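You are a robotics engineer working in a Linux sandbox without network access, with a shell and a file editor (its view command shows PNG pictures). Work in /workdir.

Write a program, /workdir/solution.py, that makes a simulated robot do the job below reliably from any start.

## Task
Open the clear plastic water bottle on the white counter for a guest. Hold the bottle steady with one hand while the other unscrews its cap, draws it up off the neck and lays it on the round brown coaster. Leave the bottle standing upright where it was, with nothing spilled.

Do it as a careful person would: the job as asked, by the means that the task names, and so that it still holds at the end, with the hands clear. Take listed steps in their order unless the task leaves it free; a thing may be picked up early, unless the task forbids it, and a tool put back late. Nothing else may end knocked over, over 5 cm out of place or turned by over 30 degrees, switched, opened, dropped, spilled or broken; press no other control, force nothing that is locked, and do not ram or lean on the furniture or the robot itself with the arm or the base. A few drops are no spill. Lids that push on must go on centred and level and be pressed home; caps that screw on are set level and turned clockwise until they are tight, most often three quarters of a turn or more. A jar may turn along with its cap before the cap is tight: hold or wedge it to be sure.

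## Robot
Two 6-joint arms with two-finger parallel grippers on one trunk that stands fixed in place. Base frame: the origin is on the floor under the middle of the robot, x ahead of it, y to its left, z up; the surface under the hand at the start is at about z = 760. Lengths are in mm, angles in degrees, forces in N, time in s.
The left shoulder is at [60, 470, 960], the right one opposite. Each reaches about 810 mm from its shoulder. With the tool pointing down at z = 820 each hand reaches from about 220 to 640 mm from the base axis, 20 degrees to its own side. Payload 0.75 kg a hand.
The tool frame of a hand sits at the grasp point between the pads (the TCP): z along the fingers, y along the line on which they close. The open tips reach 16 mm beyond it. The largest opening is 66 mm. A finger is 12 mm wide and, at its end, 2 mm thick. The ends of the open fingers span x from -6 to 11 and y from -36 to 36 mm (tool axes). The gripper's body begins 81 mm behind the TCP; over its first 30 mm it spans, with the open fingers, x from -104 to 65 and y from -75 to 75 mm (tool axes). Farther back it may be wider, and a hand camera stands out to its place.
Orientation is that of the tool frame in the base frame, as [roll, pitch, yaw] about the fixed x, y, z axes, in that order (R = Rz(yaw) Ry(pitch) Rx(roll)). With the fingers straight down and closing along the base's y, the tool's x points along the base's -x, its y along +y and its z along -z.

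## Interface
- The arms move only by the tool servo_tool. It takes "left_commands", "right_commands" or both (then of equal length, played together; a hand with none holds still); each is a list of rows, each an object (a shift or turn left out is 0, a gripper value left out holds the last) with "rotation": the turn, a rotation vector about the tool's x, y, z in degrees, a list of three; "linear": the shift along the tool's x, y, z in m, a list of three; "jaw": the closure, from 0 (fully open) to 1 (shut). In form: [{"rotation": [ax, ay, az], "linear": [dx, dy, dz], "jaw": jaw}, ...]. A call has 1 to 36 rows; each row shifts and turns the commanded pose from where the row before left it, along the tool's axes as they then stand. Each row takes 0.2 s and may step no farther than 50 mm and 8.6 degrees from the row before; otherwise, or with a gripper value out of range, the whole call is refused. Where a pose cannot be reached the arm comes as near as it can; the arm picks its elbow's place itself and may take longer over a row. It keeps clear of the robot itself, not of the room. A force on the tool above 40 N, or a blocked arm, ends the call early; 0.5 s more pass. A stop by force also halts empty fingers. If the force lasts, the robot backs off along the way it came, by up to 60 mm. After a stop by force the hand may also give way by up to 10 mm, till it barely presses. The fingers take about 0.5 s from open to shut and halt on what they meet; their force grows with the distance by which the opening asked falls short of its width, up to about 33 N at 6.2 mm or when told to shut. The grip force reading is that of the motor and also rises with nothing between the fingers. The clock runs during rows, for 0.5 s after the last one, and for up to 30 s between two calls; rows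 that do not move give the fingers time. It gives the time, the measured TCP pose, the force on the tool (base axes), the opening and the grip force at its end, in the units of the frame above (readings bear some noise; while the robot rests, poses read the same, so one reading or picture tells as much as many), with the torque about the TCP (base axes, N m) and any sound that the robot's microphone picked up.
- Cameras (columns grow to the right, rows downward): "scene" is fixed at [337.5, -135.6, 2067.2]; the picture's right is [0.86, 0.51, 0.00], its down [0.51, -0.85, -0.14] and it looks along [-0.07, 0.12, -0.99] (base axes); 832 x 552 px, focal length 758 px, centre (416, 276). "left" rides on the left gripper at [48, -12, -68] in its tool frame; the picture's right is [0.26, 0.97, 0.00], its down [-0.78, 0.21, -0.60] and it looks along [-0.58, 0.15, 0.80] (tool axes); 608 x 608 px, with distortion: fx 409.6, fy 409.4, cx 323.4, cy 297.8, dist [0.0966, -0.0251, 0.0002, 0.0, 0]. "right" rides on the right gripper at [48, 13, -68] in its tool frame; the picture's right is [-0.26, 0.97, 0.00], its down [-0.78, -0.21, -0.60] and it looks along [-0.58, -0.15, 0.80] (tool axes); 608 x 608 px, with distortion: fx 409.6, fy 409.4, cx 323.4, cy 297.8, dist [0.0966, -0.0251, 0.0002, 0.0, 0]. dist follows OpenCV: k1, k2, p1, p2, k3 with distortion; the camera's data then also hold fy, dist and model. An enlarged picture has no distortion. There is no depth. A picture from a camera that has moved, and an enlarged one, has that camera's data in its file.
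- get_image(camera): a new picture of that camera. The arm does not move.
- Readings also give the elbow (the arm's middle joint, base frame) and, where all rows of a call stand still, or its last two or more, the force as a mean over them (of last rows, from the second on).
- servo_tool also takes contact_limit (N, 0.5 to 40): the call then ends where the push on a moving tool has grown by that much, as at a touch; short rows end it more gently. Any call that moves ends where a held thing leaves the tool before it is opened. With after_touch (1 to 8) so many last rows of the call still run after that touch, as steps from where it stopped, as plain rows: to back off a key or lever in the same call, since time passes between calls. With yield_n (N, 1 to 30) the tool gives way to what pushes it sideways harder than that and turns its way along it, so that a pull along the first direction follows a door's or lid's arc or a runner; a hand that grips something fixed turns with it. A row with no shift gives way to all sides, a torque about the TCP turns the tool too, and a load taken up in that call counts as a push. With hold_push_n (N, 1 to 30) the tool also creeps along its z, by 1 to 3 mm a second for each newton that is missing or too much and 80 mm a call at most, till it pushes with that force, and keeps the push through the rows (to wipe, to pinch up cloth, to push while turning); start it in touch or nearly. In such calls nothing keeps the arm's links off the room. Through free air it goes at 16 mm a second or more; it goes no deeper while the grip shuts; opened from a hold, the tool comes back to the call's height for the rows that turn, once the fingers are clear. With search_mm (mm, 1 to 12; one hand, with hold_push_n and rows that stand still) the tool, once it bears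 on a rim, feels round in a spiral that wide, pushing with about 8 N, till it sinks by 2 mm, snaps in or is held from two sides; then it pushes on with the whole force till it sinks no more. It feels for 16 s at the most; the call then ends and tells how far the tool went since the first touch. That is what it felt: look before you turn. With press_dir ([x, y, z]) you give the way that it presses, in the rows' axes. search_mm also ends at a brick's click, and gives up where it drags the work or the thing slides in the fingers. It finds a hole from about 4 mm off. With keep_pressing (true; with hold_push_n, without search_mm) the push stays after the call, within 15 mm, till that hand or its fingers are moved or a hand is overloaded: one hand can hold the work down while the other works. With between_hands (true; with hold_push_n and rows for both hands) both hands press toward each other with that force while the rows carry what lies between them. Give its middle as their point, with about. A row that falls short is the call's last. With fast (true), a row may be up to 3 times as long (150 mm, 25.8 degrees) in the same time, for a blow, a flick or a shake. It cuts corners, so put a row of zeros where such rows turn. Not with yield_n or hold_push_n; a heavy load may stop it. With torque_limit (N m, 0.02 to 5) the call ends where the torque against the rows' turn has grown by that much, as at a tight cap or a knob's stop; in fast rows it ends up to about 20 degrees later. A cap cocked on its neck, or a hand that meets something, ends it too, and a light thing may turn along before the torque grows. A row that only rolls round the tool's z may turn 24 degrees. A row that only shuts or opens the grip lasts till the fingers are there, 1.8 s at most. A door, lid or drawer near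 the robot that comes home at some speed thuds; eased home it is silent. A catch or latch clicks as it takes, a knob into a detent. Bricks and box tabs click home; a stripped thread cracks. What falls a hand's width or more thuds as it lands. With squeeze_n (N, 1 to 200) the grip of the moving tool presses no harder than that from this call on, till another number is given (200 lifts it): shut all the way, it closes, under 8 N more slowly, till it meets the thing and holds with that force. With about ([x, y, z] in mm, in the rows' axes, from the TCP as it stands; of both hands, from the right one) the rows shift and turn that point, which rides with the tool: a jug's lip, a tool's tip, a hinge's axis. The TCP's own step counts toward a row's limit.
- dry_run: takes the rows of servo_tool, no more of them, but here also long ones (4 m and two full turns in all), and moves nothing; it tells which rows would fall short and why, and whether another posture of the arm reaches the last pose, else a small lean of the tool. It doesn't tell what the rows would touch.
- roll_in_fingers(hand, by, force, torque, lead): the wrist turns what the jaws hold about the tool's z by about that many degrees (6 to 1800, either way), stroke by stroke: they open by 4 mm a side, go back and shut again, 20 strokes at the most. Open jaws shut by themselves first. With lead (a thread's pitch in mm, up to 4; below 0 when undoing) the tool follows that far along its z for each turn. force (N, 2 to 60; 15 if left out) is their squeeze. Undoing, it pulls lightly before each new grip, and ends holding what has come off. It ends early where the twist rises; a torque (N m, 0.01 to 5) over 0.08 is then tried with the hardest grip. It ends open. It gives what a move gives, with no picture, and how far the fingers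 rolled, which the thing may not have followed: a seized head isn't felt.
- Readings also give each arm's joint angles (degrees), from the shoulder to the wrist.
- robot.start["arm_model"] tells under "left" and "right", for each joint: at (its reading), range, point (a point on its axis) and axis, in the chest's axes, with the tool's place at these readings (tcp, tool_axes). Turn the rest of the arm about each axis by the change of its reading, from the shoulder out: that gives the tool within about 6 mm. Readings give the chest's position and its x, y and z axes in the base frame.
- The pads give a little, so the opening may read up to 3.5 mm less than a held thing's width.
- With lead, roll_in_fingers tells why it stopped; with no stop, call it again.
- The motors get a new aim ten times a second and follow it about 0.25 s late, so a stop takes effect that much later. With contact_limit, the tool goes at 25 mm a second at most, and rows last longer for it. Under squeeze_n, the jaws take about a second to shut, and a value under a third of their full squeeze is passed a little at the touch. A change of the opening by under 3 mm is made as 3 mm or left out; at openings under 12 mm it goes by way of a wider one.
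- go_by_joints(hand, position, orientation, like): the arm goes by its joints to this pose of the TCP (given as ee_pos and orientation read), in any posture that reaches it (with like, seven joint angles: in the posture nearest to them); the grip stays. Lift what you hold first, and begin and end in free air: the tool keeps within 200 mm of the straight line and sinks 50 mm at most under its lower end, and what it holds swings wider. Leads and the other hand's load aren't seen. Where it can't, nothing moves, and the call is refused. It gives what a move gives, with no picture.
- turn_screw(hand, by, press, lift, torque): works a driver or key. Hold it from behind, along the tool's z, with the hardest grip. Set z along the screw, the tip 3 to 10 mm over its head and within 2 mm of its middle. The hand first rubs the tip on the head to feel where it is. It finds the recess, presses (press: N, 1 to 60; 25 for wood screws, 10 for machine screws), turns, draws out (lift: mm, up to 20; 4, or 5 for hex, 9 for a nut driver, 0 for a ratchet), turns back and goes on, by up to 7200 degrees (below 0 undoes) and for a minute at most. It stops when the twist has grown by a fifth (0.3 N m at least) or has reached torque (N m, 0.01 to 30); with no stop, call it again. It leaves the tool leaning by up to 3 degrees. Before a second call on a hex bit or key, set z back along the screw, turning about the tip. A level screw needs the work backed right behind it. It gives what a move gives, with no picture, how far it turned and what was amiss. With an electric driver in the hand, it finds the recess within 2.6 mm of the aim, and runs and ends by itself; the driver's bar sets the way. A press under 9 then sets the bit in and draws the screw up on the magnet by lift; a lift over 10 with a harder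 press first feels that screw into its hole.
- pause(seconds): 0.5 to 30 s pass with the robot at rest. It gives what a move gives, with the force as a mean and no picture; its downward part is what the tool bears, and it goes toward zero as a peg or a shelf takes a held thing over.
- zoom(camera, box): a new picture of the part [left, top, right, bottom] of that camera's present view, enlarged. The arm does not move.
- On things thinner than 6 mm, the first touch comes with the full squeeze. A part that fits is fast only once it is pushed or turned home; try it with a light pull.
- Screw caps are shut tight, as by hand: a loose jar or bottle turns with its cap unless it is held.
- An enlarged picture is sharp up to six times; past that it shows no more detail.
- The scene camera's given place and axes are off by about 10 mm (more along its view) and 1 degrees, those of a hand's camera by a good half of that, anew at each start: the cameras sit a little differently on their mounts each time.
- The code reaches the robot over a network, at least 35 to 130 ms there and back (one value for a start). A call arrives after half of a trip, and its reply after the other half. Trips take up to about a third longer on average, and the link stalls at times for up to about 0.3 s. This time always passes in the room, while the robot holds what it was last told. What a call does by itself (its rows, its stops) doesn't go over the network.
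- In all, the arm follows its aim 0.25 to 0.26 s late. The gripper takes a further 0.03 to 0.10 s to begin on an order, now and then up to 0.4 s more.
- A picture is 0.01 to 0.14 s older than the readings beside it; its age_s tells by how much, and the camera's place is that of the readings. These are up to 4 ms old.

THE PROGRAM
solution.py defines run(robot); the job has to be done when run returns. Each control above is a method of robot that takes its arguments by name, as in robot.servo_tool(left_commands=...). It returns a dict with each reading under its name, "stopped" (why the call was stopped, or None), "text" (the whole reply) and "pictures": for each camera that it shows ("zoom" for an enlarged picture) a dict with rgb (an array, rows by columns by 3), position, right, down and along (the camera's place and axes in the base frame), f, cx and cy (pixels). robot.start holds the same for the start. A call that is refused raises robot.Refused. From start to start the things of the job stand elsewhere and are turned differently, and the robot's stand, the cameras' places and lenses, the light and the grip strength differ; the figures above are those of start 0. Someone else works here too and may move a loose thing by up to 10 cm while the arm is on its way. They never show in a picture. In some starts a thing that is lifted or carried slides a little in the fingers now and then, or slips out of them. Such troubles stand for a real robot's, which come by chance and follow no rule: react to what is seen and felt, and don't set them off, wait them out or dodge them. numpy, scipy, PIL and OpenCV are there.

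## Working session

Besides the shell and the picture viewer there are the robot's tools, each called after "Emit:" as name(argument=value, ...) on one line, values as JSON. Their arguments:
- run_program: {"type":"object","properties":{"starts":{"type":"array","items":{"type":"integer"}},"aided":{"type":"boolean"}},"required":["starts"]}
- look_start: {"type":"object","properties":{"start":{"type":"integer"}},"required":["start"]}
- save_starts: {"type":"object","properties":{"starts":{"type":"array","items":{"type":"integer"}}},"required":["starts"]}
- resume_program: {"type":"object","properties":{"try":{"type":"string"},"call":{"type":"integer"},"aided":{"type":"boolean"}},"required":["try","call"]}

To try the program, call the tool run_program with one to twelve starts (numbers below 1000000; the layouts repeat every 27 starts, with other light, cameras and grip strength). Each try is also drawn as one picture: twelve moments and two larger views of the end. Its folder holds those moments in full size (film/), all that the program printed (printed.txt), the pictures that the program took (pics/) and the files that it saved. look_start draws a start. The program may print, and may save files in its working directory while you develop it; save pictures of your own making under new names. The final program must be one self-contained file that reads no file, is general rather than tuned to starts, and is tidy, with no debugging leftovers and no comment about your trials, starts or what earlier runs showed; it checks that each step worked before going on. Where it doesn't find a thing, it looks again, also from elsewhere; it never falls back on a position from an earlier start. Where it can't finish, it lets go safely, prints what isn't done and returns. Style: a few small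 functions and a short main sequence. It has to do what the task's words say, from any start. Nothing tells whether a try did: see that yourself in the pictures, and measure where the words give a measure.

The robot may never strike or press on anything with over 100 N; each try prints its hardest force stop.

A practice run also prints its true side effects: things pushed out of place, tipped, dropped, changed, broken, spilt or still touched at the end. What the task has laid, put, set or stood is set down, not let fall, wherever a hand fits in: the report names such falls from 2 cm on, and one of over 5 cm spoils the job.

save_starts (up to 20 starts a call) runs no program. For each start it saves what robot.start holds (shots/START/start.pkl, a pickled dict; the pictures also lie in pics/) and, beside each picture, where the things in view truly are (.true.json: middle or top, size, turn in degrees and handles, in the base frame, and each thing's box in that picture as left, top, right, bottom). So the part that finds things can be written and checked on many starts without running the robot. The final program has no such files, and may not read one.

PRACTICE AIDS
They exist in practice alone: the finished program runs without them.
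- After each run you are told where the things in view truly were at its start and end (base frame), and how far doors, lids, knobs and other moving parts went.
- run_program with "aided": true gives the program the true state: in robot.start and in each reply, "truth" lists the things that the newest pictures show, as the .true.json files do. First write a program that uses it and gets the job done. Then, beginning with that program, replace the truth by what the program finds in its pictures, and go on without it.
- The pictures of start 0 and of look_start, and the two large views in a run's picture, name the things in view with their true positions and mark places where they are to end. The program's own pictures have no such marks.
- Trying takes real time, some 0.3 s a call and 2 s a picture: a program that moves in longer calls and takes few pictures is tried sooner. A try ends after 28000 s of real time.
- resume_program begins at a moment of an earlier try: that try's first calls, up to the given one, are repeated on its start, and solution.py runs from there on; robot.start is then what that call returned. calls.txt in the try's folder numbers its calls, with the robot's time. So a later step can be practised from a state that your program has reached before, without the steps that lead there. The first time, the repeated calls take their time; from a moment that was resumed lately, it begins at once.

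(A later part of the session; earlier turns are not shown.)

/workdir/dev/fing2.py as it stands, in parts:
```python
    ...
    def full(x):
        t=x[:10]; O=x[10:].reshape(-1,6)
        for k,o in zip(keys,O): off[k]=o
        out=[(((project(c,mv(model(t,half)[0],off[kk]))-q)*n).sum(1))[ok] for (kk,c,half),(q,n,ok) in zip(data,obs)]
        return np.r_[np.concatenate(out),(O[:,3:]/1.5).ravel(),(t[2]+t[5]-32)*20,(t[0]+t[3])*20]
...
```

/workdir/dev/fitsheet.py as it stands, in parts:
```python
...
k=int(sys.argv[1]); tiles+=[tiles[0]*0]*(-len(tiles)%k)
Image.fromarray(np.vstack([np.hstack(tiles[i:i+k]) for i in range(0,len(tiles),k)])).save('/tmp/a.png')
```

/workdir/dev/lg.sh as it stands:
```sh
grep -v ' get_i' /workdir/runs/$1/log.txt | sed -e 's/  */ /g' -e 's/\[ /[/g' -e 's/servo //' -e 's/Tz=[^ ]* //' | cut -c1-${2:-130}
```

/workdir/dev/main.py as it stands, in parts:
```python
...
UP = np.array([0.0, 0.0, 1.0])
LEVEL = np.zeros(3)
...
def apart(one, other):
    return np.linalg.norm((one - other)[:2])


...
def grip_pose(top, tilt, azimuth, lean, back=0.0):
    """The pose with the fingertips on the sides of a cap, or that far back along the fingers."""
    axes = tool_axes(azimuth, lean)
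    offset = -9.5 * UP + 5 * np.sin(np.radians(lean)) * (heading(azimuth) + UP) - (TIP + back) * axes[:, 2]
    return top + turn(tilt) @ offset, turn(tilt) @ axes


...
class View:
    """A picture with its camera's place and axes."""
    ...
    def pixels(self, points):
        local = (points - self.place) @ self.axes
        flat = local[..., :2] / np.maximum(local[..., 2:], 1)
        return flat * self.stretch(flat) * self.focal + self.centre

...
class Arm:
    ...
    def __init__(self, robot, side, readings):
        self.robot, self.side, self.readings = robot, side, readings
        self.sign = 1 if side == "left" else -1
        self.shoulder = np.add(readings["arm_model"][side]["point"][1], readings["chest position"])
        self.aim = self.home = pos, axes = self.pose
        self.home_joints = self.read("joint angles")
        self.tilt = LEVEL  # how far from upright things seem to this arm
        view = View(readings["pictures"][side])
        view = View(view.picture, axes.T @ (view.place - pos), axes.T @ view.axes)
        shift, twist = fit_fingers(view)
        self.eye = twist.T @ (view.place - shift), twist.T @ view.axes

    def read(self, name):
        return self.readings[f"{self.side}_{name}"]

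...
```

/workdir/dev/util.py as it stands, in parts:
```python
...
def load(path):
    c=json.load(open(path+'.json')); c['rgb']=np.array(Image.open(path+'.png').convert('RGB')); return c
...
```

```bash
cd /workdir && ls runs; ls runs/013_start17 runs/013_start17/film; cat runs/013_start17/printed.txt; cat dev/util.py; sh dev/lg.sh 013_start3 150 | grep -v fit_ | head -120
```

```text
003_start1
004_start1
004_start15
004_start26
005_start26
006_start26
007_start15
008_start15
009_start15
010_start15
011_start15
012_start15
013_start0
013_start1
013_start17
013_start2
013_start3
013_start4
runs/013_start17:
calls.txt
film
film.png
log.txt
pics
printed.txt
solution.py

runs/013_start17/film:
00_0s.png
01_21s.png
02_44s.png
03_83s.png
04_109s.png
05_138s.png
06_160s.png
07_180s.png
08_208s.png
09_254s.png
10_282s.png
11_311s.png
[114] trouble: no camera shows the cap
[147] trouble: no camera shows the cap
[180] trouble: no camera shows the cap
[213] trouble: no camera shows the cap
[246] trouble: no camera shows the cap
[279] trouble: no camera shows the cap
Not done: the cap is not on the coaster, as no camera shows the cap.
import json,pickle,glob
from PIL import Image
np.set_printoptions(precision=1, suppress=True, linewidth=160)
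def load(path):
    c=json.load(open(path+'.json')); c['rgb']=np.array(Image.open(path+'.png').convert('RGB')); return c
def outline(v,m):
    im=v.rgb.copy(); cs,_=cv2.findContours(m.astype(np.uint8),cv2.RETR_LIST,1); cv2.drawContours(im,cs,-1,(255,255,0),1); return im
2 zoom scene | w [357 -34 866] y4 t0 | l [357 -34 970] y4 t0 5.01 times; it has an f, cx and cy of its own
 # find_cap [342.1 -40.5 976. ]
 # find_coaster [423.6 -345.8 731.4]
 # survey ([342.1 -40.5 976. ], [423.6 -345.8 731.4])
 # share_out (left, right)
3 go_by left t=4 p=[306.8 80.4 1076.3] F=[9 -12 -3] o=66.0 g=0.1 | w [357 -34 866] y4 t0 | l [357 -34 970] y4 t0 
 # plan_swing (30, [16.7 36.7 56.7 76.7 96.7])
4 rx11 t=7 p=[303.6 -97.9 1088.9] F=[9 15 7] o=66.0 g=0.0 | w [357 -34 866] y4 t0 | l [357 -34 970] y4 t0 
6 lx2 t=8 p=[337. 76.4 1097.5] F=[-9 6 1] o=66.0 g=0.2 | w [357 -34 866] y4 t0 | l [357 -34 970] y4 t0 
 # plan_swing (30, [15.1 35.1 55.1 75.1 95.1])
7 rx2 t=9 p=[327. -86.8 1102.9] F=[-9 -11 -9] o=66.0 g=0.0 | w [357 -34 866] y4 t0 | l [357 -34 970] y4 t0 
9 lx6 t=11 p=[346.1 60.7 973.1] F=[-2 4 6] o=66.0 g=0.1 | w [357 -34 866] y4 t0 | l [357 -34 970] y4 t0 
11 lx8 t=13 p=[338.2 4.8 944.4] F=[-6 9 5] o=66.0 g=0.1 | w [357 -34 866] y4 t0 | l [357 -34 970] y4 t0 
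13 lx5 t=15 p=[350.1 -30.3 936.8] F=[-7 10 5] o=66.0 g=0.1 | w [357 -34 866] y4 t0 | l [357 -34 970] y4 t0 
15 lx2 jaw=1.00 t=16 p=[352.1 -31.3 937.7] F=[-2 5 3] o=43.7 g=33.1 | w [356 -35 867] y4 t0 | l [356 -35 970] y4 t0 
 # plan_swing (30, [15. 35. 55. 75. 95.])
16 rx7 t=18 p=[330.2 -36. 1034.2] F=[-6 -17 -6] o=66.0 g=0.0 | w [356 -35 867] y4 t0 | l [356 -35 970] y4 t0 
18 rx2 t=19 p=[341. -28.5 1015.5] F=[1 3 7] o=66.0 g=0.0 | w [356 -35 867] y4 t0 | l [356 -35 970] y4 t0 
20 rx4 t=20 p=[345.6 -32. 996.8] F=[8 18 1] o=66.0 g=0.1 | w [356 -35 867] y4 t0 | l [356 -35 970] y4 t0 
22 rx4 t=22 p=[349.1 -35.6 997.5] F=[10 17 2] o=66.0 g=0.0 | w [356 -35 867] y4 t0 | l [356 -35 970] y4 t0 
24 rx4 t=23 p=[352.9 -41.9 999.2] F=[-4 -4 -8] o=66.0 g=0.0 | w [356 -35 867] y4 t0 | l [356 -36 970] y4 t0 
26 rx4 t=24 p=[359.1 -43.3 1012. ] F=[-12 -13 -4] o=66.0 g=0.0 | w [356 -35 867] y4 t0 | l [356 -36 970] y4 t0 
28 rx14 t=28 p=[338.7 -31.1 1012.4] F=[-5 -17 -4] o=66.0 g=0.1 | w [356 -35 867] y4 t0 | l [356 -36 970] y4 t0 
29 rx4 t=29 p=[353.4 -26.4 991.3] F=[-4 -10 0] o=66.0 g=0.0 | w [356 -35 867] y4 t0 | l [356 -36 970] y4 t0 
31 rx6 t=31 p=[352.4 -24.1 991.9] F=[1 5 5] o=66.0 g=0.0 | w [356 -35 867] y4 t0 | l [356 -36 970] y4 t0 
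33 rx6 t=33 p=[352.5 -25.4 990.3] F=[0 1 6] o=66.0 g=0.1 | w [357 -35 867] y4 t0 | l [356 -36 970] y4 t0 
35 rx2 jaw=1.00 t=35 p=[353.2 -25.4 989.8] F=[0 5 8] o=30.6 g=33.1 | w [357 -35 867] y4 t0 | l [357 -35 970] y4 t0 
36 rx22 t=40 p=[351.1 -34.4 980.8] F=[-13 -11 0] o=30.6 g=33.1 | w [354 -37 867] y4 t1 | l [353 -37 971] y84 t1 
37 rx15 hold_push_n=2 t=43 p=[349.5 -36.3 982.6] F=[-8 -6 -8] o=30.6 g=33.2 | w [352 -39 868] y4 t1 | l [352 -39 973] y85 t0 
38 rx2 jaw=0.00 t=45 p=[351.2 -34.6 986.1] F=[-4 -3 -5] o=65.5 g=0.2 | w [353 -38 867] y4 t0 | l [353 -38 971] y85 t0 
39 rx3 t=46 p=[350.9 -45.9 997.1] F=[0 -1 -9] o=65.5 g=0.0 | w [353 -38 867] y4 t0 | l [353 -38 971] y85 t0 
40 rx14 t=49 p=[334.9 -34.7 1032. ] F=[-6 -16 -6] o=65.5 g=0.1 | w [353 -37 867] y4 t0 | l [354 -38 971] y85 t0 
41 rx6 t=51 p=[350.3 -23. 995.6] F=[-1 -1 5] o=65.5 g=0.1 | w [353 -37 867] y4 t0 | l [354 -38 971] y85 t0 
43 rx6 t=53 p=[351.3 -29.9 990.1] F=[0 -1 5] o=65.5 g=0.1 | w [353 -37 867] y4 t0 | l [354 -38 971] y85 t0 
45 rx6 t=55 p=[348.4 -28.8 989.3] F=[-1 -2 4] o=65.5 g=0.1 | w [353 -37 867] y4 t0 | l [354 -38 971] y85 t0 
47 rx2 jaw=1.00 t=56 p=[348.5 -28.4 989.2] F=[-4 -5 3] o=30.4 g=33.1 | w [353 -37 867] y4 t0 | l [354 -38 971] y85 t1 
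48 rx22 t=61 p=[349.8 -37.3 979.8] F=[-13 -13 0] o=30.4 g=32.9 | w [352 -39 867] y4 t0 | l [352 -38 972] y165 t0 
49 rx15 hold_push_n=2 t=64 p=[348.8 -39.3 982. ] F=[-8 -8 -10] o=30.4 g=33.3 | w [351 -39 868] y4 t1 | l [351 -40 974] y167 t1 
50 rx2 jaw=0.00 t=66 p=[348.5 -38. 982.9] F=[-4 -5 -5] o=66.0 g=0.1 | w [352 -38 867] y4 t1 | l [352 -39 972] y167 t1 
51 rx3 t=67 p=[349.1 -48.1 995.6] F=[-2 0 -9] o=66.0 g=0.1 | w [352 -38 867] y4 t1 | l [353 -39 972] y167 t1 
52 rx14 t=70 p=[331.3 -35.6 1034. ] F=[-5 -17 -6] o=66.0 g=0.1 | w [352 -38 867] y4 t0 | l [353 -39 972] y167 t0 
53 rx6 t=72 p=[348.6 -23.7 996.2] F=[-1 1 5] o=66.0 g=0.1 | w [352 -38 867] y4 t0 | l [353 -39 972] y167 t0 
55 rx6 t=74 p=[347.9 -30.9 992.3] F=[0 0 6] o=66.0 g=0.1 | w [352 -38 867] y4 t0 | l [353 -39 972] y167 t0 
57 rx2 jaw=1.00 t=75 p=[347.6 -29.2 992. ] F=[-1 -1 4] o=30.3 g=33.1 | w [352 -38 867] y4 t1 | l [353 -39 972] y167 t1 
58 rx22 t=80 p=[347.3 -39.8 982.8] F=[-12 -11 0] o=30.3 g=33.7 | w [350 -39 867] y4 t1 | l [350 -41 973] y-113 t1 
59 rx15 hold_push_n=2 t=84 p=[347.1 -42.5 984.3] F=[-5 -6 -9] o=30.3 g=33.4 | w [349 -38 868] y4 t3 | l [349 -43 974] y-112 t3 
60 rx2 jaw=0.00 t=85 p=[347. -41.3 985.4] F=[-2 -3 -4] o=66.0 g=0.0 | w [351 -37 867] y4 t2 | l [353 -41 973] y-112 t2 
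61 rx3 t=86 p=[348. -51.3 1000.5] F=[-2 0 -9] o=66.0 g=0.1 | w [351 -37 867] y4 t2 | l [353 -41 973] y-112 t2 
62 rx14 t=89 p=[329.9 -36.4 1032.3] F=[-6 -18 -6] o=66.0 g=0.0 | w [351 -37 867] y4 t2 | l [353 -41 973] y-112 t2 
63 rx6 t=91 p=[349.4 -27.6 995.8] F=[-1 -1 4] o=66.0 g=0.1 | w [351 -37 867] y4 t2 | l [353 -41 973] y-112 t2 
65 rx6 t=93 p=[347.8 -30.6 993.5] F=[-1 -2 5] o=66.0 g=0.1 | w [351 -37 867] y4 t2 | l [353 -40 973] y-112 t2 
67 rx2 jaw=1.00 t=94 p=[348.3 -30.6 993.1] F=[-3 -4 4] o=30.4 g=33.2 | w [352 -37 867] y4 t2 | l [354 -40 973] y-112 t2 
68 rx22 t=99 p=[349.5 -39.6 989.9] F=[-11 -12 -2] o=30.4 g=33.1 | w [352 -38 867] y4 t1 | l [352 -40 980] y-31 t1 
69 rx15 hold_push_n=2 t=103 p=[347.8 -40.9 1000.2] F=[-4 -4 -8] o=30.4 g=32.7 | w [352 -38 867] y4 t1 | l [349 -42 991] y-30 t3 
70 rx7 hold_push_n=2 t=104 p=[346.4 -40.3 1007.7] F=[-1 -1 -9] o=30.4 g=32.9 | w [353 -38 867] y4 t1 | l [347 -41 998] y-30 t4 
71 dry_r rx9 | w [353 -38 867] y4 t1 | l [347 -41 998] y-30 t4 every row is in reach
 # way_down (-11.1, 30)
72 rx2 t=106 p=[346.7 -39.8 1040.2] F=[0 0 -9] o=30.4 g=33.1 | w [353 -38 867] y4 t1 | l [347 -41 1031] y-30 t4 
73 rx18 t=110 p=[353.9 -326.3 1056.7] F=[10 9 4] o=30.3 g=33.4 | w [353 -38 867] y4 t1 | l [352 -331 1036] y-139 t8 
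74 rx7 t=112 p=[351.9 -337.3 906.1] F=[1 1 7] o=30.3 g=33.5 | w [353 -38 867] y4 t1 | l [352 -346 887] y-142 t7 
 # find_coaster [447.4 -327.1 771.7]
76 rx3 t=113 p=[396.1 -320.3 853.7] F=[-10 -6 4] o=30.3 g=33.7 | w [353 -38 867] y4 t1 | l [397 -332 832] y-145 t7 
 # find_coaster [444.9 -325.4 769.7]
78 rx3 t=114 p=[443.8 -321.7 809.8] F=[-10 -5 5] o=30.3 g=32.9 | w [353 -38 867] y4 t1 | l [446 -334 787] y-148 t8 
79 rx10 hold_push_n=2 t=117 p=[446.4 -321.3 799.7] F=[-7 -2 6] o=30.2 g=32.4 | w [353 -38 867] y4 t1 | l [449 -335 778] y-148 t7 
80 rx5 hold_push_n=2 t=118 p=[447.6 -321. 796.2] F=[-6 -2 9] o=30.2 g=33.0 | w [353 -38 867] y4 t1 | l [450 -335 774] y-148 t7 
81 rx5 hold_push_n=2 t=120 p=[448.2 -320.9 796.1] F=[-6 -2 10] o=30.2 g=32.6 | w [353 -38 867] y4 t1 | l [451 -334 774] y-148 t7 
82 rx2 jaw=0.35 t=121 p=[448.8 -320.4 794.6] F=[-2 -1 7] o=43.2 g=0.0 | w [353 -38 867] y4 t1 | l [452 -334 772] y-147 t0 
83 rx4 t=122 p=[441.5 -323.5 819.1] F=[0 0 -10] o=43.2 g=0.2 | w [353 -38 867] y4 t1 | l [452 -334 772] y-147 t0 
84 rx2 jaw=0.00 t=123 p=[441.1 -323.8 819.9] F=[-2 0 -11] o=66.0 g=0.0 | w [353 -38 867] y4 t1 | l [452 -334 772] y-147 t0 
85 rx8 t=126 p=[412.4 -315.3 919.8] F=[10 6 -6] o=66.0 g=0.1 | w [353 -38 867] y4 t1 | l [452 -334 772] y-147 t0 
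86 rx7 t=128 p=[411.8 -316.2 1084.6] F=[0 0 -9] o=66.0 g=0.1 | w [353 -38 867] y4 t1 | l [452 -334 772] y-147 t0 
87 go_by right t=129 p=[266.5 -120.9 1073.9] F=[-8 -15 -10] o=66.0 g=0.1 | w [353 -38 867] y4 t1 | l [452 -334 772] y-147 t0 
88 lx2 jaw=0.00 t=130 p=[350.3 -33.9 938.9] F=[1 -1 4] o=65.7 g=0.0 | w [352 -37 866] y4 t0 | l [452 -334 772] y-147 t0 
89 lx8 t=132 p=[333.1 32.4 959.8] F=[7 -11 -9] o=65.7 g=0.1 | w [352 -37 866] y4 t0 | l [452 -334 772] y-147 t0 
90 lx6 t=134 p=[333.7 33.7 1084.1] F=[0 0 -9] o=65.7 g=0.1 | w [352 -37 866] y4 t0 | l [452 -334 772] y-147 t0 
91 go_by left t=137 p=[285.4 61.4 1072.4] F=[-10 20 -12] o=65.7 g=0.1 | w [352 -37 866] y4 t0 | l [452 -334 772] y-147 t0 
93 zoom scene | w [352 -37 866] y4 t0 | l [452 -334 772] y-147 t0 5.01 times; it has an f, cx and cy of its own
 # find_cap [431.5 -335.9 776. ]
 # find_coaster [426.2 -346.7 726.2]
 # survey ([431.5 -335.9 776. ], [426.2 -346.7 726.2])
```

View /workdir/start0/pics/000_scene.png

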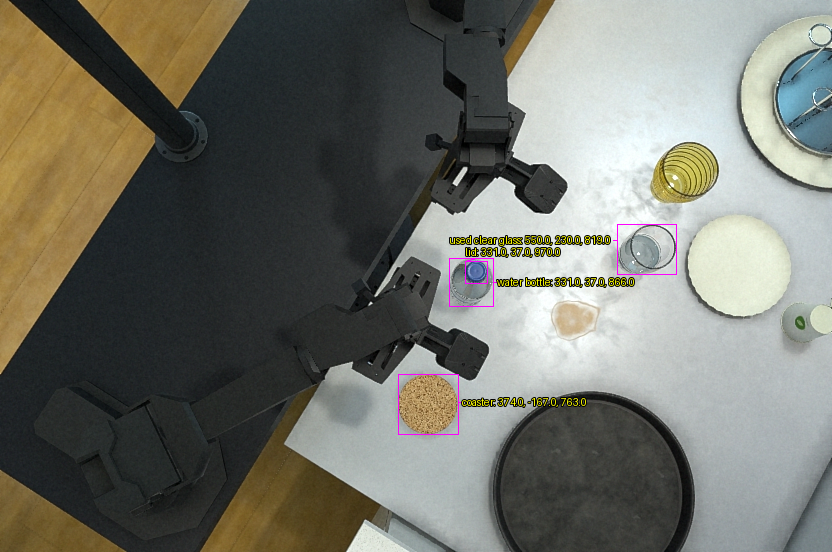

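```bash
cd /workdir && cat > /tmp/t.py <<'E'
exec(open('/workdir/dev/main.py').read()); exec(open('/workdir/dev/util.py').read())
T=pickle.load(open('dev/truth.pkl','rb'))
print(type(T), list(T.items())[0] if isinstance(T,dict) else T[0])
st=pickle.load(open('shots/0/start.pkl','rb'))
print(st['arm_model']['left']); print(st['arm_model']['right'])
E
python3 /tmp/t.py
```

```text
<class 'dict'> (0, {'cap': array([331.,  37., 970.]), 'coaster': array([ 374., -167.,  763.]), 'things': {'water bottle': {'name': 'water bottle', 'centre': [331.0, 37.0, 866.0], 'size': [64.0, 64.0, 213.0], 'yaw': 2.0, 'tilt': 0, 'foot_top_z': [760.0, 973.0], 'box': [449, 258, 493, 306]}, 'coaster': {'name': 'coaster', 'centre': [374.0, -167.0, 763.0], 'size': [100.0, 100.0, 6.0], 'yaw': 149.0, 'tilt': 0, 'foot_top_z': [760.0, 766.0], 'box': [398, 374, 458, 434]}, 'lid': {'name': 'lid', 'centre': [331.0, 37.0, 970.0], 'size': [32.0, 32.0, 13.0], 'yaw': 2.0, 'tilt': 0, 'foot_top_z': [963.0, 976.0], 'box': [465, 261, 487, 283]}, 'used clear glass': {'name': 'used clear glass', 'centre': [550.0, 230.0, 819.0], 'size': [74.0, 72.0, 118.0], 'yaw': 0.0, 'tilt': 0, 'foot_top_z': [760.0, 878.0], 'box': [617, 224, 676, 274]}}})
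{'at': [59.62, 7.71, 0.0, 76.7, 0.01, 96.36, 59.54], 'range': [[-175.0, 175.0], [-104.0, 70.0], [0.0, 0.0], [2.0, 178.0], [-175.0, 175.0], [-105.0, 126.0], [-175.0, 175.0]], 'point': [[60.0, 470.0, -48.0], [60.0, 470.0, 0.0], [60.0, 470.0, 0.0], [110.2, 384.4, 289.3], [210.9, 212.7, 308.8], [261.2, 126.8, 318.5], [260.5, 128.0, 213.8]], 'axis': [[0.0, 0.0, -1.0], [0.8626, 0.5058, 0.0], [0.0, 0.0, 0.0], [0.8626, 0.5058, 0.0], [-0.5034, 0.8585, -0.0974], [0.8627, 0.5058, -0.0002], [0.007, -0.0114, 0.9999]], 'slides': [False, False, False, False, False, False, False], 'tcp': [259.9, 129.1, 118.8], 'tool_axes': [[-1.0, 0.0006, 0.0062], [0.0007, 0.9999, 0.0114], [-0.0062, 0.0114, -0.9999]]}
{'at': [60.42, 16.96, 0.0, 63.67, -0.03, 100.1, 60.4], 'range': [[-175.0, 175.0], [-104.0, 70.0], [0.0, 0.0], [2.0, 178.0], [-175.0, 175.0], [-105.0, 126.0], [-175.0, 175.0]], 'point': [[60.0, -470.0, -48.1], [60.0, -470.0, 0.0], [60.0, -470.0, 0.0], [131.3, -344.4, 269.6], [228.7, -172.8, 302.2], [277.4, -87.0, 318.5], [276.8, -88.1, 213.7]], 'axis': [[0.0, 0.0, 1.0], [-0.8696, 0.4937, 0.0], [0.0, 0.0, 0.0], [-0.8696, 0.4937, 0.0], [0.4871, 0.858, 0.1629], [-0.8696, 0.4937, -0.0005], [-0.0058, -0.0112, -0.9999]], 'slides': [False, False, False, False, False, False, False], 'tcp': [276.4, -89.2, 118.7], 'tool_axes': [[-1.0, 0.0006, 0.005], [0.0006, 0.9999, -0.0112], [-0.005, -0.0112, -0.9999]]}
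```

```bash
cd /workdir && cat > /tmp/t.py <<'E'
exec(open('/workdir/dev/main.py').read()); exec(open('/workdir/dev/util.py').read())
T=pickle.load(open('dev/truth.pkl','rb'))
S={'L':np.array([60,470,960.]),'R':np.array([60,-470,960.])}
def reach(s,pos,ax): return np.linalg.norm(pos-200*ax[:,2]-s)
for k in range(27):
    c=T[k]['cap']+6*UP; o=T[k]['coaster']
    line=f'{k:2d} cap {c[:2]} co {o[:2]} '
    for h in 'RL':
        s=S[h]; b=np.degrees(np.arctan2(*(c-s)[1::-1]))
        line+=f'| {h} {apart(c,s):.0f}/{apart(o,s):.0f} '
        for lean in (30,40,45,50):
            ok=[a for a in np.arange(-40,41,5) if reach(s,*grip_pose(c,LEVEL,b+a,lean))<578]
            line+=f'{(ok[-1]-ok[0]) if ok else -1:3d}'
    print(line)
E
python3 /tmp/t.py
```

```text
 0 cap [331.  37.] co [ 374. -167.] | R 575/436  80 80 80 80| L 511/710  80 80 80 80
 1 cap [466.  -2.] co [345. -54.] | R 620/504  80 80 80 80| L 623/596  70 80 80 80
 2 cap [372. 156.] co [ 420. -250.] | R 699/422  -1 -1 20 50| L 443/805  80 80 80 80
 3 cap [357. -34.] co [ 440. -337.] | R 528/403  80 80 80 80| L 585/892  80 80 80 80
 4 cap [573.   3.] co [ 626. -141.] | R 698/655  -1 -1 20 50| L 694/833  -1 -1 30 50
 5 cap [438. -63.] co [ 388. -186.] | R 555/434  80 80 80 80| L 653/733  -1 70 80 80
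 6 cap [302. -38.] co [ 434. -160.] | R 495/486  80 80 80 80| L 563/733  80 80 80 80
 7 cap [406. -85.] co [ 486. -207.] | R 518/501  80 80 80 80| L 654/800  -1 70 80 80
 8 cap [338.   7.] co [ 338. -265.] | R 552/345  80 80 80 80| L 540/786  80 80 80 80
 9 cap [353. -25.] co [ 369. -223.] | R 533/396  80 80 80 80| L 575/759  80 80 80 80
10 cap [418. -76.] co [ 312. -281.] | R 532/315  80 80 80 80| L 653/792  -1 70 80 80
11 cap [325. -21.] co [ 474. -348.] | R 521/432  80 80 80 80| L 558/917  80 80 80 80
12 cap [401.  10.] co [ 353. -110.] | R 589/464  80 80 80 80| L 573/650  80 80 80 80
13 cap [340. 103.] co [ 277. -113.] | R 638/418  40 80 80 80| L 462/622  80 80 80 80
14 cap [415. 138.] co [ 282. -269.] | R 704/299  -1 -1 -1 40| L 486/772  80 80 80 80
15 cap [452.  -6.] co [ 438. -180.] | R 607/476  80 80 80 80| L 617/752  80 80 80 80
16 cap [412.  68.] co [ 307. -259.] | R 643/325  30 80 80 80| L 534/770  80 80 80 80
17 cap [316. 182.] co [438. 124.] | R 700/704  -1 -1 20 50| L 385/512  80 80 80 80
18 cap [490. -88.] co [ 370. -163.] | R 575/436  80 80 80 80| L 704/705  -1 -1 -1 40
19 cap [393. 139.] co [ 456. -200.] | R 694/479  -1 -1 30 50| L 470/778  80 80 80 80
20 cap [399.  11.] co [ 356. -231.] | R 588/380  80 80 80 80| L 571/761  80 80 80 80
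21 cap [311. 126.] co [350. -39.] | R 647/519  20 80 80 80| L 426/586  80 80 80 80
22 cap [391.  65.] co [357. -87.] | R 629/485  60 80 80 80| L 523/631  80 80 80 80
23 cap [388. -39.] co [ 316. -212.] | R 542/363  80 80 80 80| L 606/728  80 80 80 80
24 cap [470. -34.] co [ 408. -356.] | R 598/366  80 80 80 80| L 650/896  -1 70 80 80
25 cap [393.  -6.] co [ 521. -174.] | R 571/548  80 80 80 80| L 581/792  80 80 80 80
26 cap [437. -42.] co [ 342. -220.] | R 570/377  80 80 80 80| L 636/745  50 80 80 80
```

```bash
cd /workdir && sh dev/lg.sh 013_start17 170 | grep -v fit_ | sed -n '58,95p'; sh dev/lg.sh 013_start2 170 | grep -v fit_ | tail -32
```

```text
70 dry_r rx8 | w [314 178 867] y-98 t1 | l [314 183 1039] y-177 t1 every row is in reach
 # way_down (24.7, 40)
71 rx14 t=109 p=[266.4 -96.3 1042.3] F=[6 14 1] o=30.4 g=32.2 | w [314 178 867] y-98 t1 | l [269 -90 1035] y104 t20 
72 rx7 t=111 p=[267.9 -98.3 891.4] F=[-1 4 6] o=30.4 g=32.0 | w [314 178 867] y-98 t1 | l [266 -86 882] y105 t20 
73 rx5 t=112 p=[344.1 -71.3 798.8] F=[-6 -10 5] o=30.4 g=32.8 | w [314 178 867] y-98 t1 | l [341 -59 788] y106 t22 
74 rx10 hold_push_n=2 t=115 p=[344.9 -71.5 784. ] F=[-6 -9 7] o=30.4 g=32.8 | w [314 178 867] y-98 t1 | l [341 -59 774] y106 t22 
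75 rx5 hold_push_n=2 t=116 p=[345.6 -70.4 782.4] F=[-8 -14 9] o=30.4 g=32.9 | w [314 178 867] y-98 t1 | l [342 -57 772] y106 t21 
76 rx2 jaw=0.35 t=118 p=[344.9 -71. 781.8] F=[-2 -2 0] o=43.4 g=0.1 | w [314 178 867] y-98 t1 heard: thud
77 rx4 t=120 p=[343.6 -71.9 804.9] F=[5 8 -9] o=43.4 g=0.1 | w [314 178 867] y-98 t1 
78 rx2 jaw=0.00 t=122 p=[342.3 -73.2 803.6] F=[-1 -1 1] o=66.0 g=0.1 | w [314 178 867] y-98 t1 
79 rx8 t=124 p=[307. -86.7 898.1] F=[6 13 -5] o=66.0 g=0.0 | w [314 178 867] y-98 t1 
80 rx8 t=126 p=[302.7 -83.7 1082.9] F=[-1 0 -10] o=66.0 g=0.0 | w [314 178 867] y-98 t1 
81 go_by right t=128 p=[399.3 -468.8 1026.2] F=[16 1 3] o=66.0 g=0.0 | w [314 178 867] y-98 t1 
82 lx2 jaw=0.00 t=130 p=[313.3 175.5 928.5] F=[-2 1 2] o=65.8 g=0.0 | w [313 176 866] y-98 t0 
83 lx8 t=132 p=[278.1 236.5 954.7] F=[6 -7 -13] o=65.8 g=0.0 | w [313 176 866] y-98 t0 
84 lx6 t=134 p=[276. 238.6 1087.6] F=[4 -1 -9] o=65.8 g=0.1 | w [313 176 866] y-98 t0 
85 go_by left t=138 p=[310.6 355.9 1160.6] F=[-10 5 -10] o=65.8 g=0.1 | w [313 176 866] y-98 t0 
87 zoom scene | w [313 176 866] y-98 t0 4.97 times; it has an f, cx and cy of its own
 # find_cap None
88 zoom scene | w [313 176 866] y-98 t0 4.97 times; it has an f, cx and cy of its own
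 # find_cap None
89 zoom scene | w [313 176 866] y-98 t0 4.97 times; it has an f, cx and cy of its own
 # find_cap None
 # find_coaster None
 # find_cap None
 # find_coaster [439.9 127. 760.8]
 # find_cap None
 # find_coaster None
92 lx7 t=141 p=[283.2 328.8 1089.7] F=[10 -6 7] o=65.8 g=0.0 | w [313 176 866] y-98 t0 
93 rx8 t=143 p=[281.2 -331.3 1090.9] F=[0 -1 -9] o=66.0 g=0.1 | w [313 176 866] y-98 t0 
95 zoom scene | w [313 176 866] y-98 t0 4.97 times; it has an f, cx and cy of its own
 # find_cap None
96 zoom scene | w [313 176 866] y-98 t0 4.97 times; it has an f, cx and cy of its own
 # find_cap None
97 zoom scene | w [313 176 866] y-98 t0 4.97 times; it has an f, cx and cy of its own
 # find_cap None
 # find_coaster None
 # find_cap None
137 rx2 jaw=0.00 t=188 p=[377. 140.7 999. ] F=[-12 -13 -4] o=65.7 g=0.2 | w [370 151 867] y-178 t0 | l [370 151 972] y30 t0 
138 rx3 t=189 p=[382. 121.2 998.4] F=[18 23 -1] o=65.7 g=0.1 | w [370 151 867] y-178 t0 | l [370 151 972] y30 t0 
139 rx12 t=192 p=[348.8 122.5 1019.5] F=[-5 -23 -2] o=65.7 g=0.1 | w [370 151 867] y-178 t0 | l [370 151 972] y30 t0 
140 rx6 t=194 p=[371.3 139.5 980.8] F=[-9 -26 0] o=65.7 g=0.1 | w [370 151 867] y-178 t0 | l [370 151 972] y30 t0 
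142 rx2 jaw=1.00 t=196 p=[372.2 140.3 981.3] F=[-8 -27 0] o=30.4 g=31.7 | w [370 152 867] y-178 t0 | l [371 152 972] y30 t0 
143 rx20 t=200 p=[376. 139.3 994.9] F=[-16 -19 1] o=30.4 g=31.3 | w [370 151 867] y-178 t0 | l [369 151 975] y99 t1 
144 rx15 hold_push_n=2 t=204 p=[377.1 141.3 1027.6] F=[-12 -13 -6] o=30.4 g=32.0 | w [370 152 867] y-178 t0 | l [371 153 1008] y99 t1 
145 rx7 hold_push_n=2 t=206 p=[377.4 141.4 1047.3] F=[-11 -15 -7] o=30.4 g=32.4 | w [370 152 867] y-178 t0 | l [372 153 1028] y99 t1 
146 dry_r rx11 | w [370 152 867] y-178 t0 | l [372 153 1028] y99 t1 every row is in reach
 # way_down (1.15, 40)
147 rx17 t=210 p=[331.2 -249.9 1056.5] F=[7 12 3] o=30.2 g=31.9 | w [370 152 867] y-178 t0 | l [334 -243 1047] y4 t19 
148 rx7 t=212 p=[332.9 -252.8 892.6] F=[-1 3 6] o=30.2 g=31.8 | w [370 152 867] y-178 t0 | l [333 -242 880] y5 t20 
 # find_coaster [420.7 -263.5 762.2]
150 rx3 t=213 p=[361.4 -267.1 839.6] F=[-4 -4 4] o=30.2 g=31.8 | w [371 152 867] y-178 t0 | l [360 -256 826] y5 t22 
 # find_coaster [423.4 -262.7 764.9]
152 rx3 t=215 p=[414.4 -264.9 803.3] F=[-10 -7 7] o=30.2 g=31.8 | w [371 152 867] y-178 t0 | l [412 -254 789] y5 t22 
153 rx10 hold_push_n=2 t=217 p=[416.6 -262.9 792.5] F=[-5 -4 5] o=30.2 g=31.8 | w [371 152 867] y-178 t0 | l [414 -252 778] y6 t22 
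154 rx5 hold_push_n=2 t=219 p=[417.7 -262.4 792.1] F=[-7 -4 8] o=30.2 g=32.3 | w [371 152 867] y-178 t0 | l [415 -251 778] y6 t22 
155 rx2 jaw=0.35 t=221 p=[418. -262. 792.3] F=[1 2 0] o=43.3 g=0.1 | w [371 152 867] y-178 t0 | l [415 -246 772] y3 t0 
156 rx4 t=222 p=[412.6 -267.4 813.8] F=[0 1 -10] o=43.3 g=0.0 | w [371 152 867] y-178 t0 | l [415 -251 772] y6 t0 
157 rx2 jaw=0.00 t=224 p=[412.6 -267.3 813.8] F=[0 -1 -1] o=65.9 g=0.1 | w [371 152 867] y-178 t0 | l [415 -251 772] y6 t0 
158 rx8 t=226 p=[376.1 -263.3 909.9] F=[11 10 -6] o=65.9 g=0.1 | w [371 152 867] y-178 t0 | l [415 -251 772] y6 t0 
159 rx8 t=228 p=[374.4 -263.7 1084.4] F=[1 2 -10] o=65.9 g=0.0 | w [371 152 867] y-178 t0 | l [415 -251 772] y6 t0 
160 go_by right t=230 p=[290.8 -20.1 1071.9] F=[-14 -26 -14] o=65.9 g=0.0 | w [371 152 867] y-178 t0 | l [415 -251 772] y6 t0 
161 lx2 jaw=0.00 t=232 p=[372.1 155.1 926.8] F=[0 -1 3] o=65.9 g=0.1 | w [370 152 866] y-178 t0 | l [415 -251 772] y6 t0 
162 lx8 t=234 p=[335. 212.6 953.8] F=[9 -7 -11] o=65.9 g=0.0 | w [370 152 866] y-178 t0 | l [415 -251 772] y6 t0 
163 lx6 t=236 p=[334.4 214.8 1085.7] F=[3 1 -11] o=65.9 g=0.0 | w [370 152 866] y-178 t0 | l [415 -251 772] y6 t0 
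164 go_by left t=239 p=[335. 369. 1077.1] F=[-10 4 -9] o=65.9 g=0.0 | w [370 152 866] y-178 t0 | l [415 -251 772] y6 t0 
166 zoom scene | w [370 152 866] y-178 t0 | l [415 -251 772] y6 t0 5.01 times; it has an f, cx and cy of its own
 # find_cap [419.8 -246.6 776. ]
 # find_coaster [425.1 -249.1 743.9]
 # survey ([419.8 -246.6 776. ], [425.1 -249.1 743.9])
```

View /workdir/runs/013_start17/film.png

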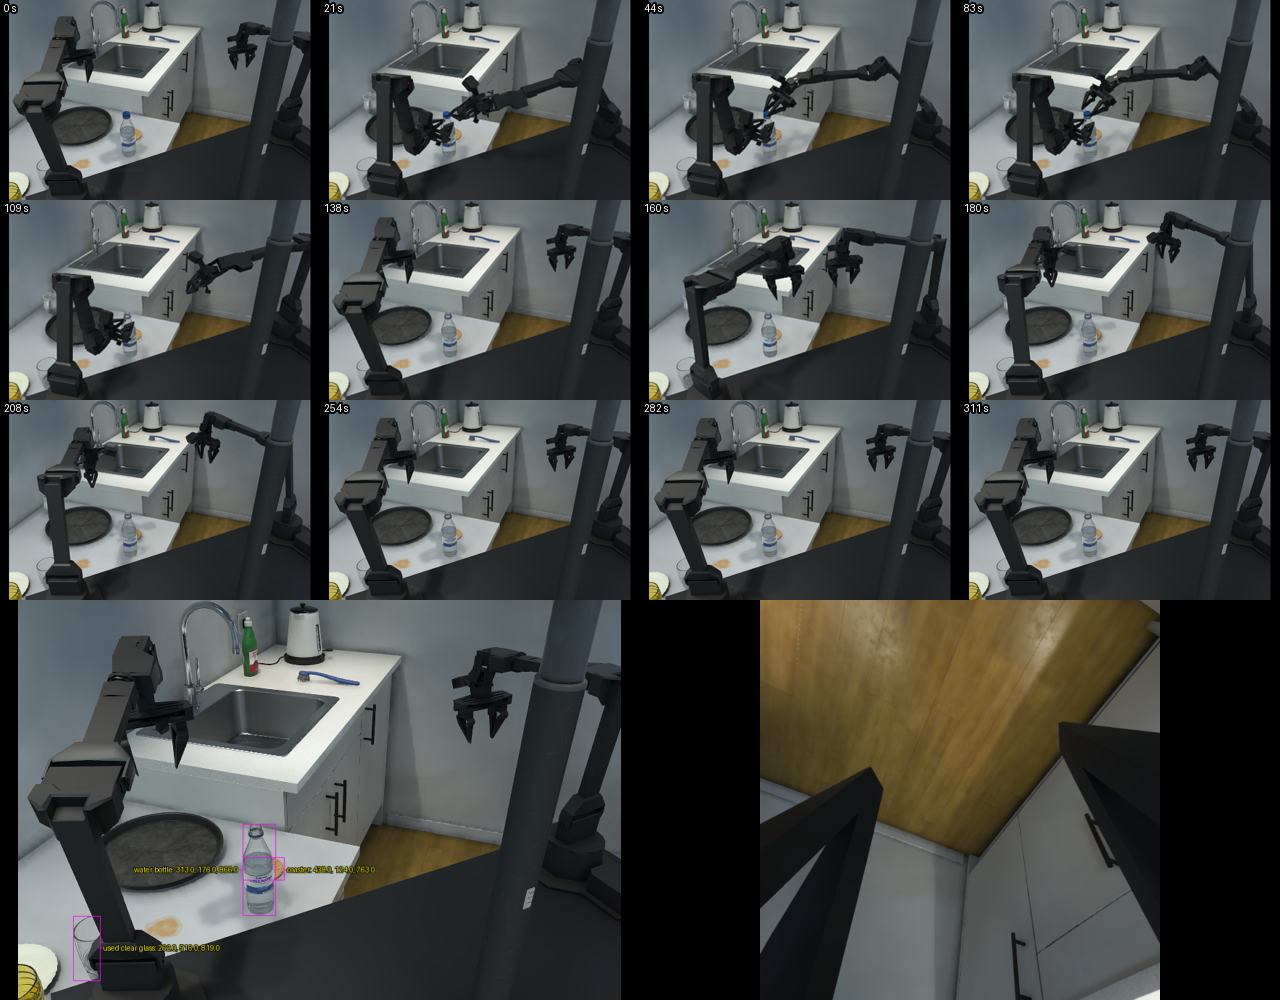

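```bash
cd /workdir && cat > /tmp/t.py <<'E'
exec(open('/workdir/dev/main.py').read()); exec(open('/workdir/dev/util.py').read())
import sys
T=pickle.load(open('dev/truth.pkl','rb'))
tiles=[]
for k in map(int,sys.argv[1:]):
    v=View(pickle.load(open(f'shots/{k}/start.pkl','rb'))['pictures']['scene'])
    xs=np.arange(850,50,-2.); ys=np.arange(550,-550,-2.)
    g=np.stack([*np.meshgrid(xs,ys,indexing='ij'),np.full((len(xs),len(ys)),760.)],-1)
    im=cv2.remap(v.rgb,v.pixels(g).astype(np.float32),None,1)
    P=lambda p:(int((550-p[1])/2),int((850-p[0])/2))
    for x in range(100,900,100):
        for y in range(-500,600,100): cv2.circle(im,P((x,y)),3 if y==0 else 1,(255,0,0),-1)
    cv2.circle(im,P(T[k]['cap']),16,(0,255,0),1); cv2.circle(im,P((350,-60)),4,(255,0,255),-1)
    cv2.putText(im,str(k),(5,20),0,.7,(255,255,0),2); tiles.append(im)
c=3; tiles+=[tiles[0]*0]*(-len(tiles)%c)
Image.fromarray(np.vstack([np.hstack(tiles[i:i+c]) for i in range(0,len(tiles),c)])).save('/tmp/a.png')
E
cp /tmp/t.py dev/plan.py; python3 dev/plan.py 17 2 4 14 19 21 13 18 0
```

```text
(no output)
```

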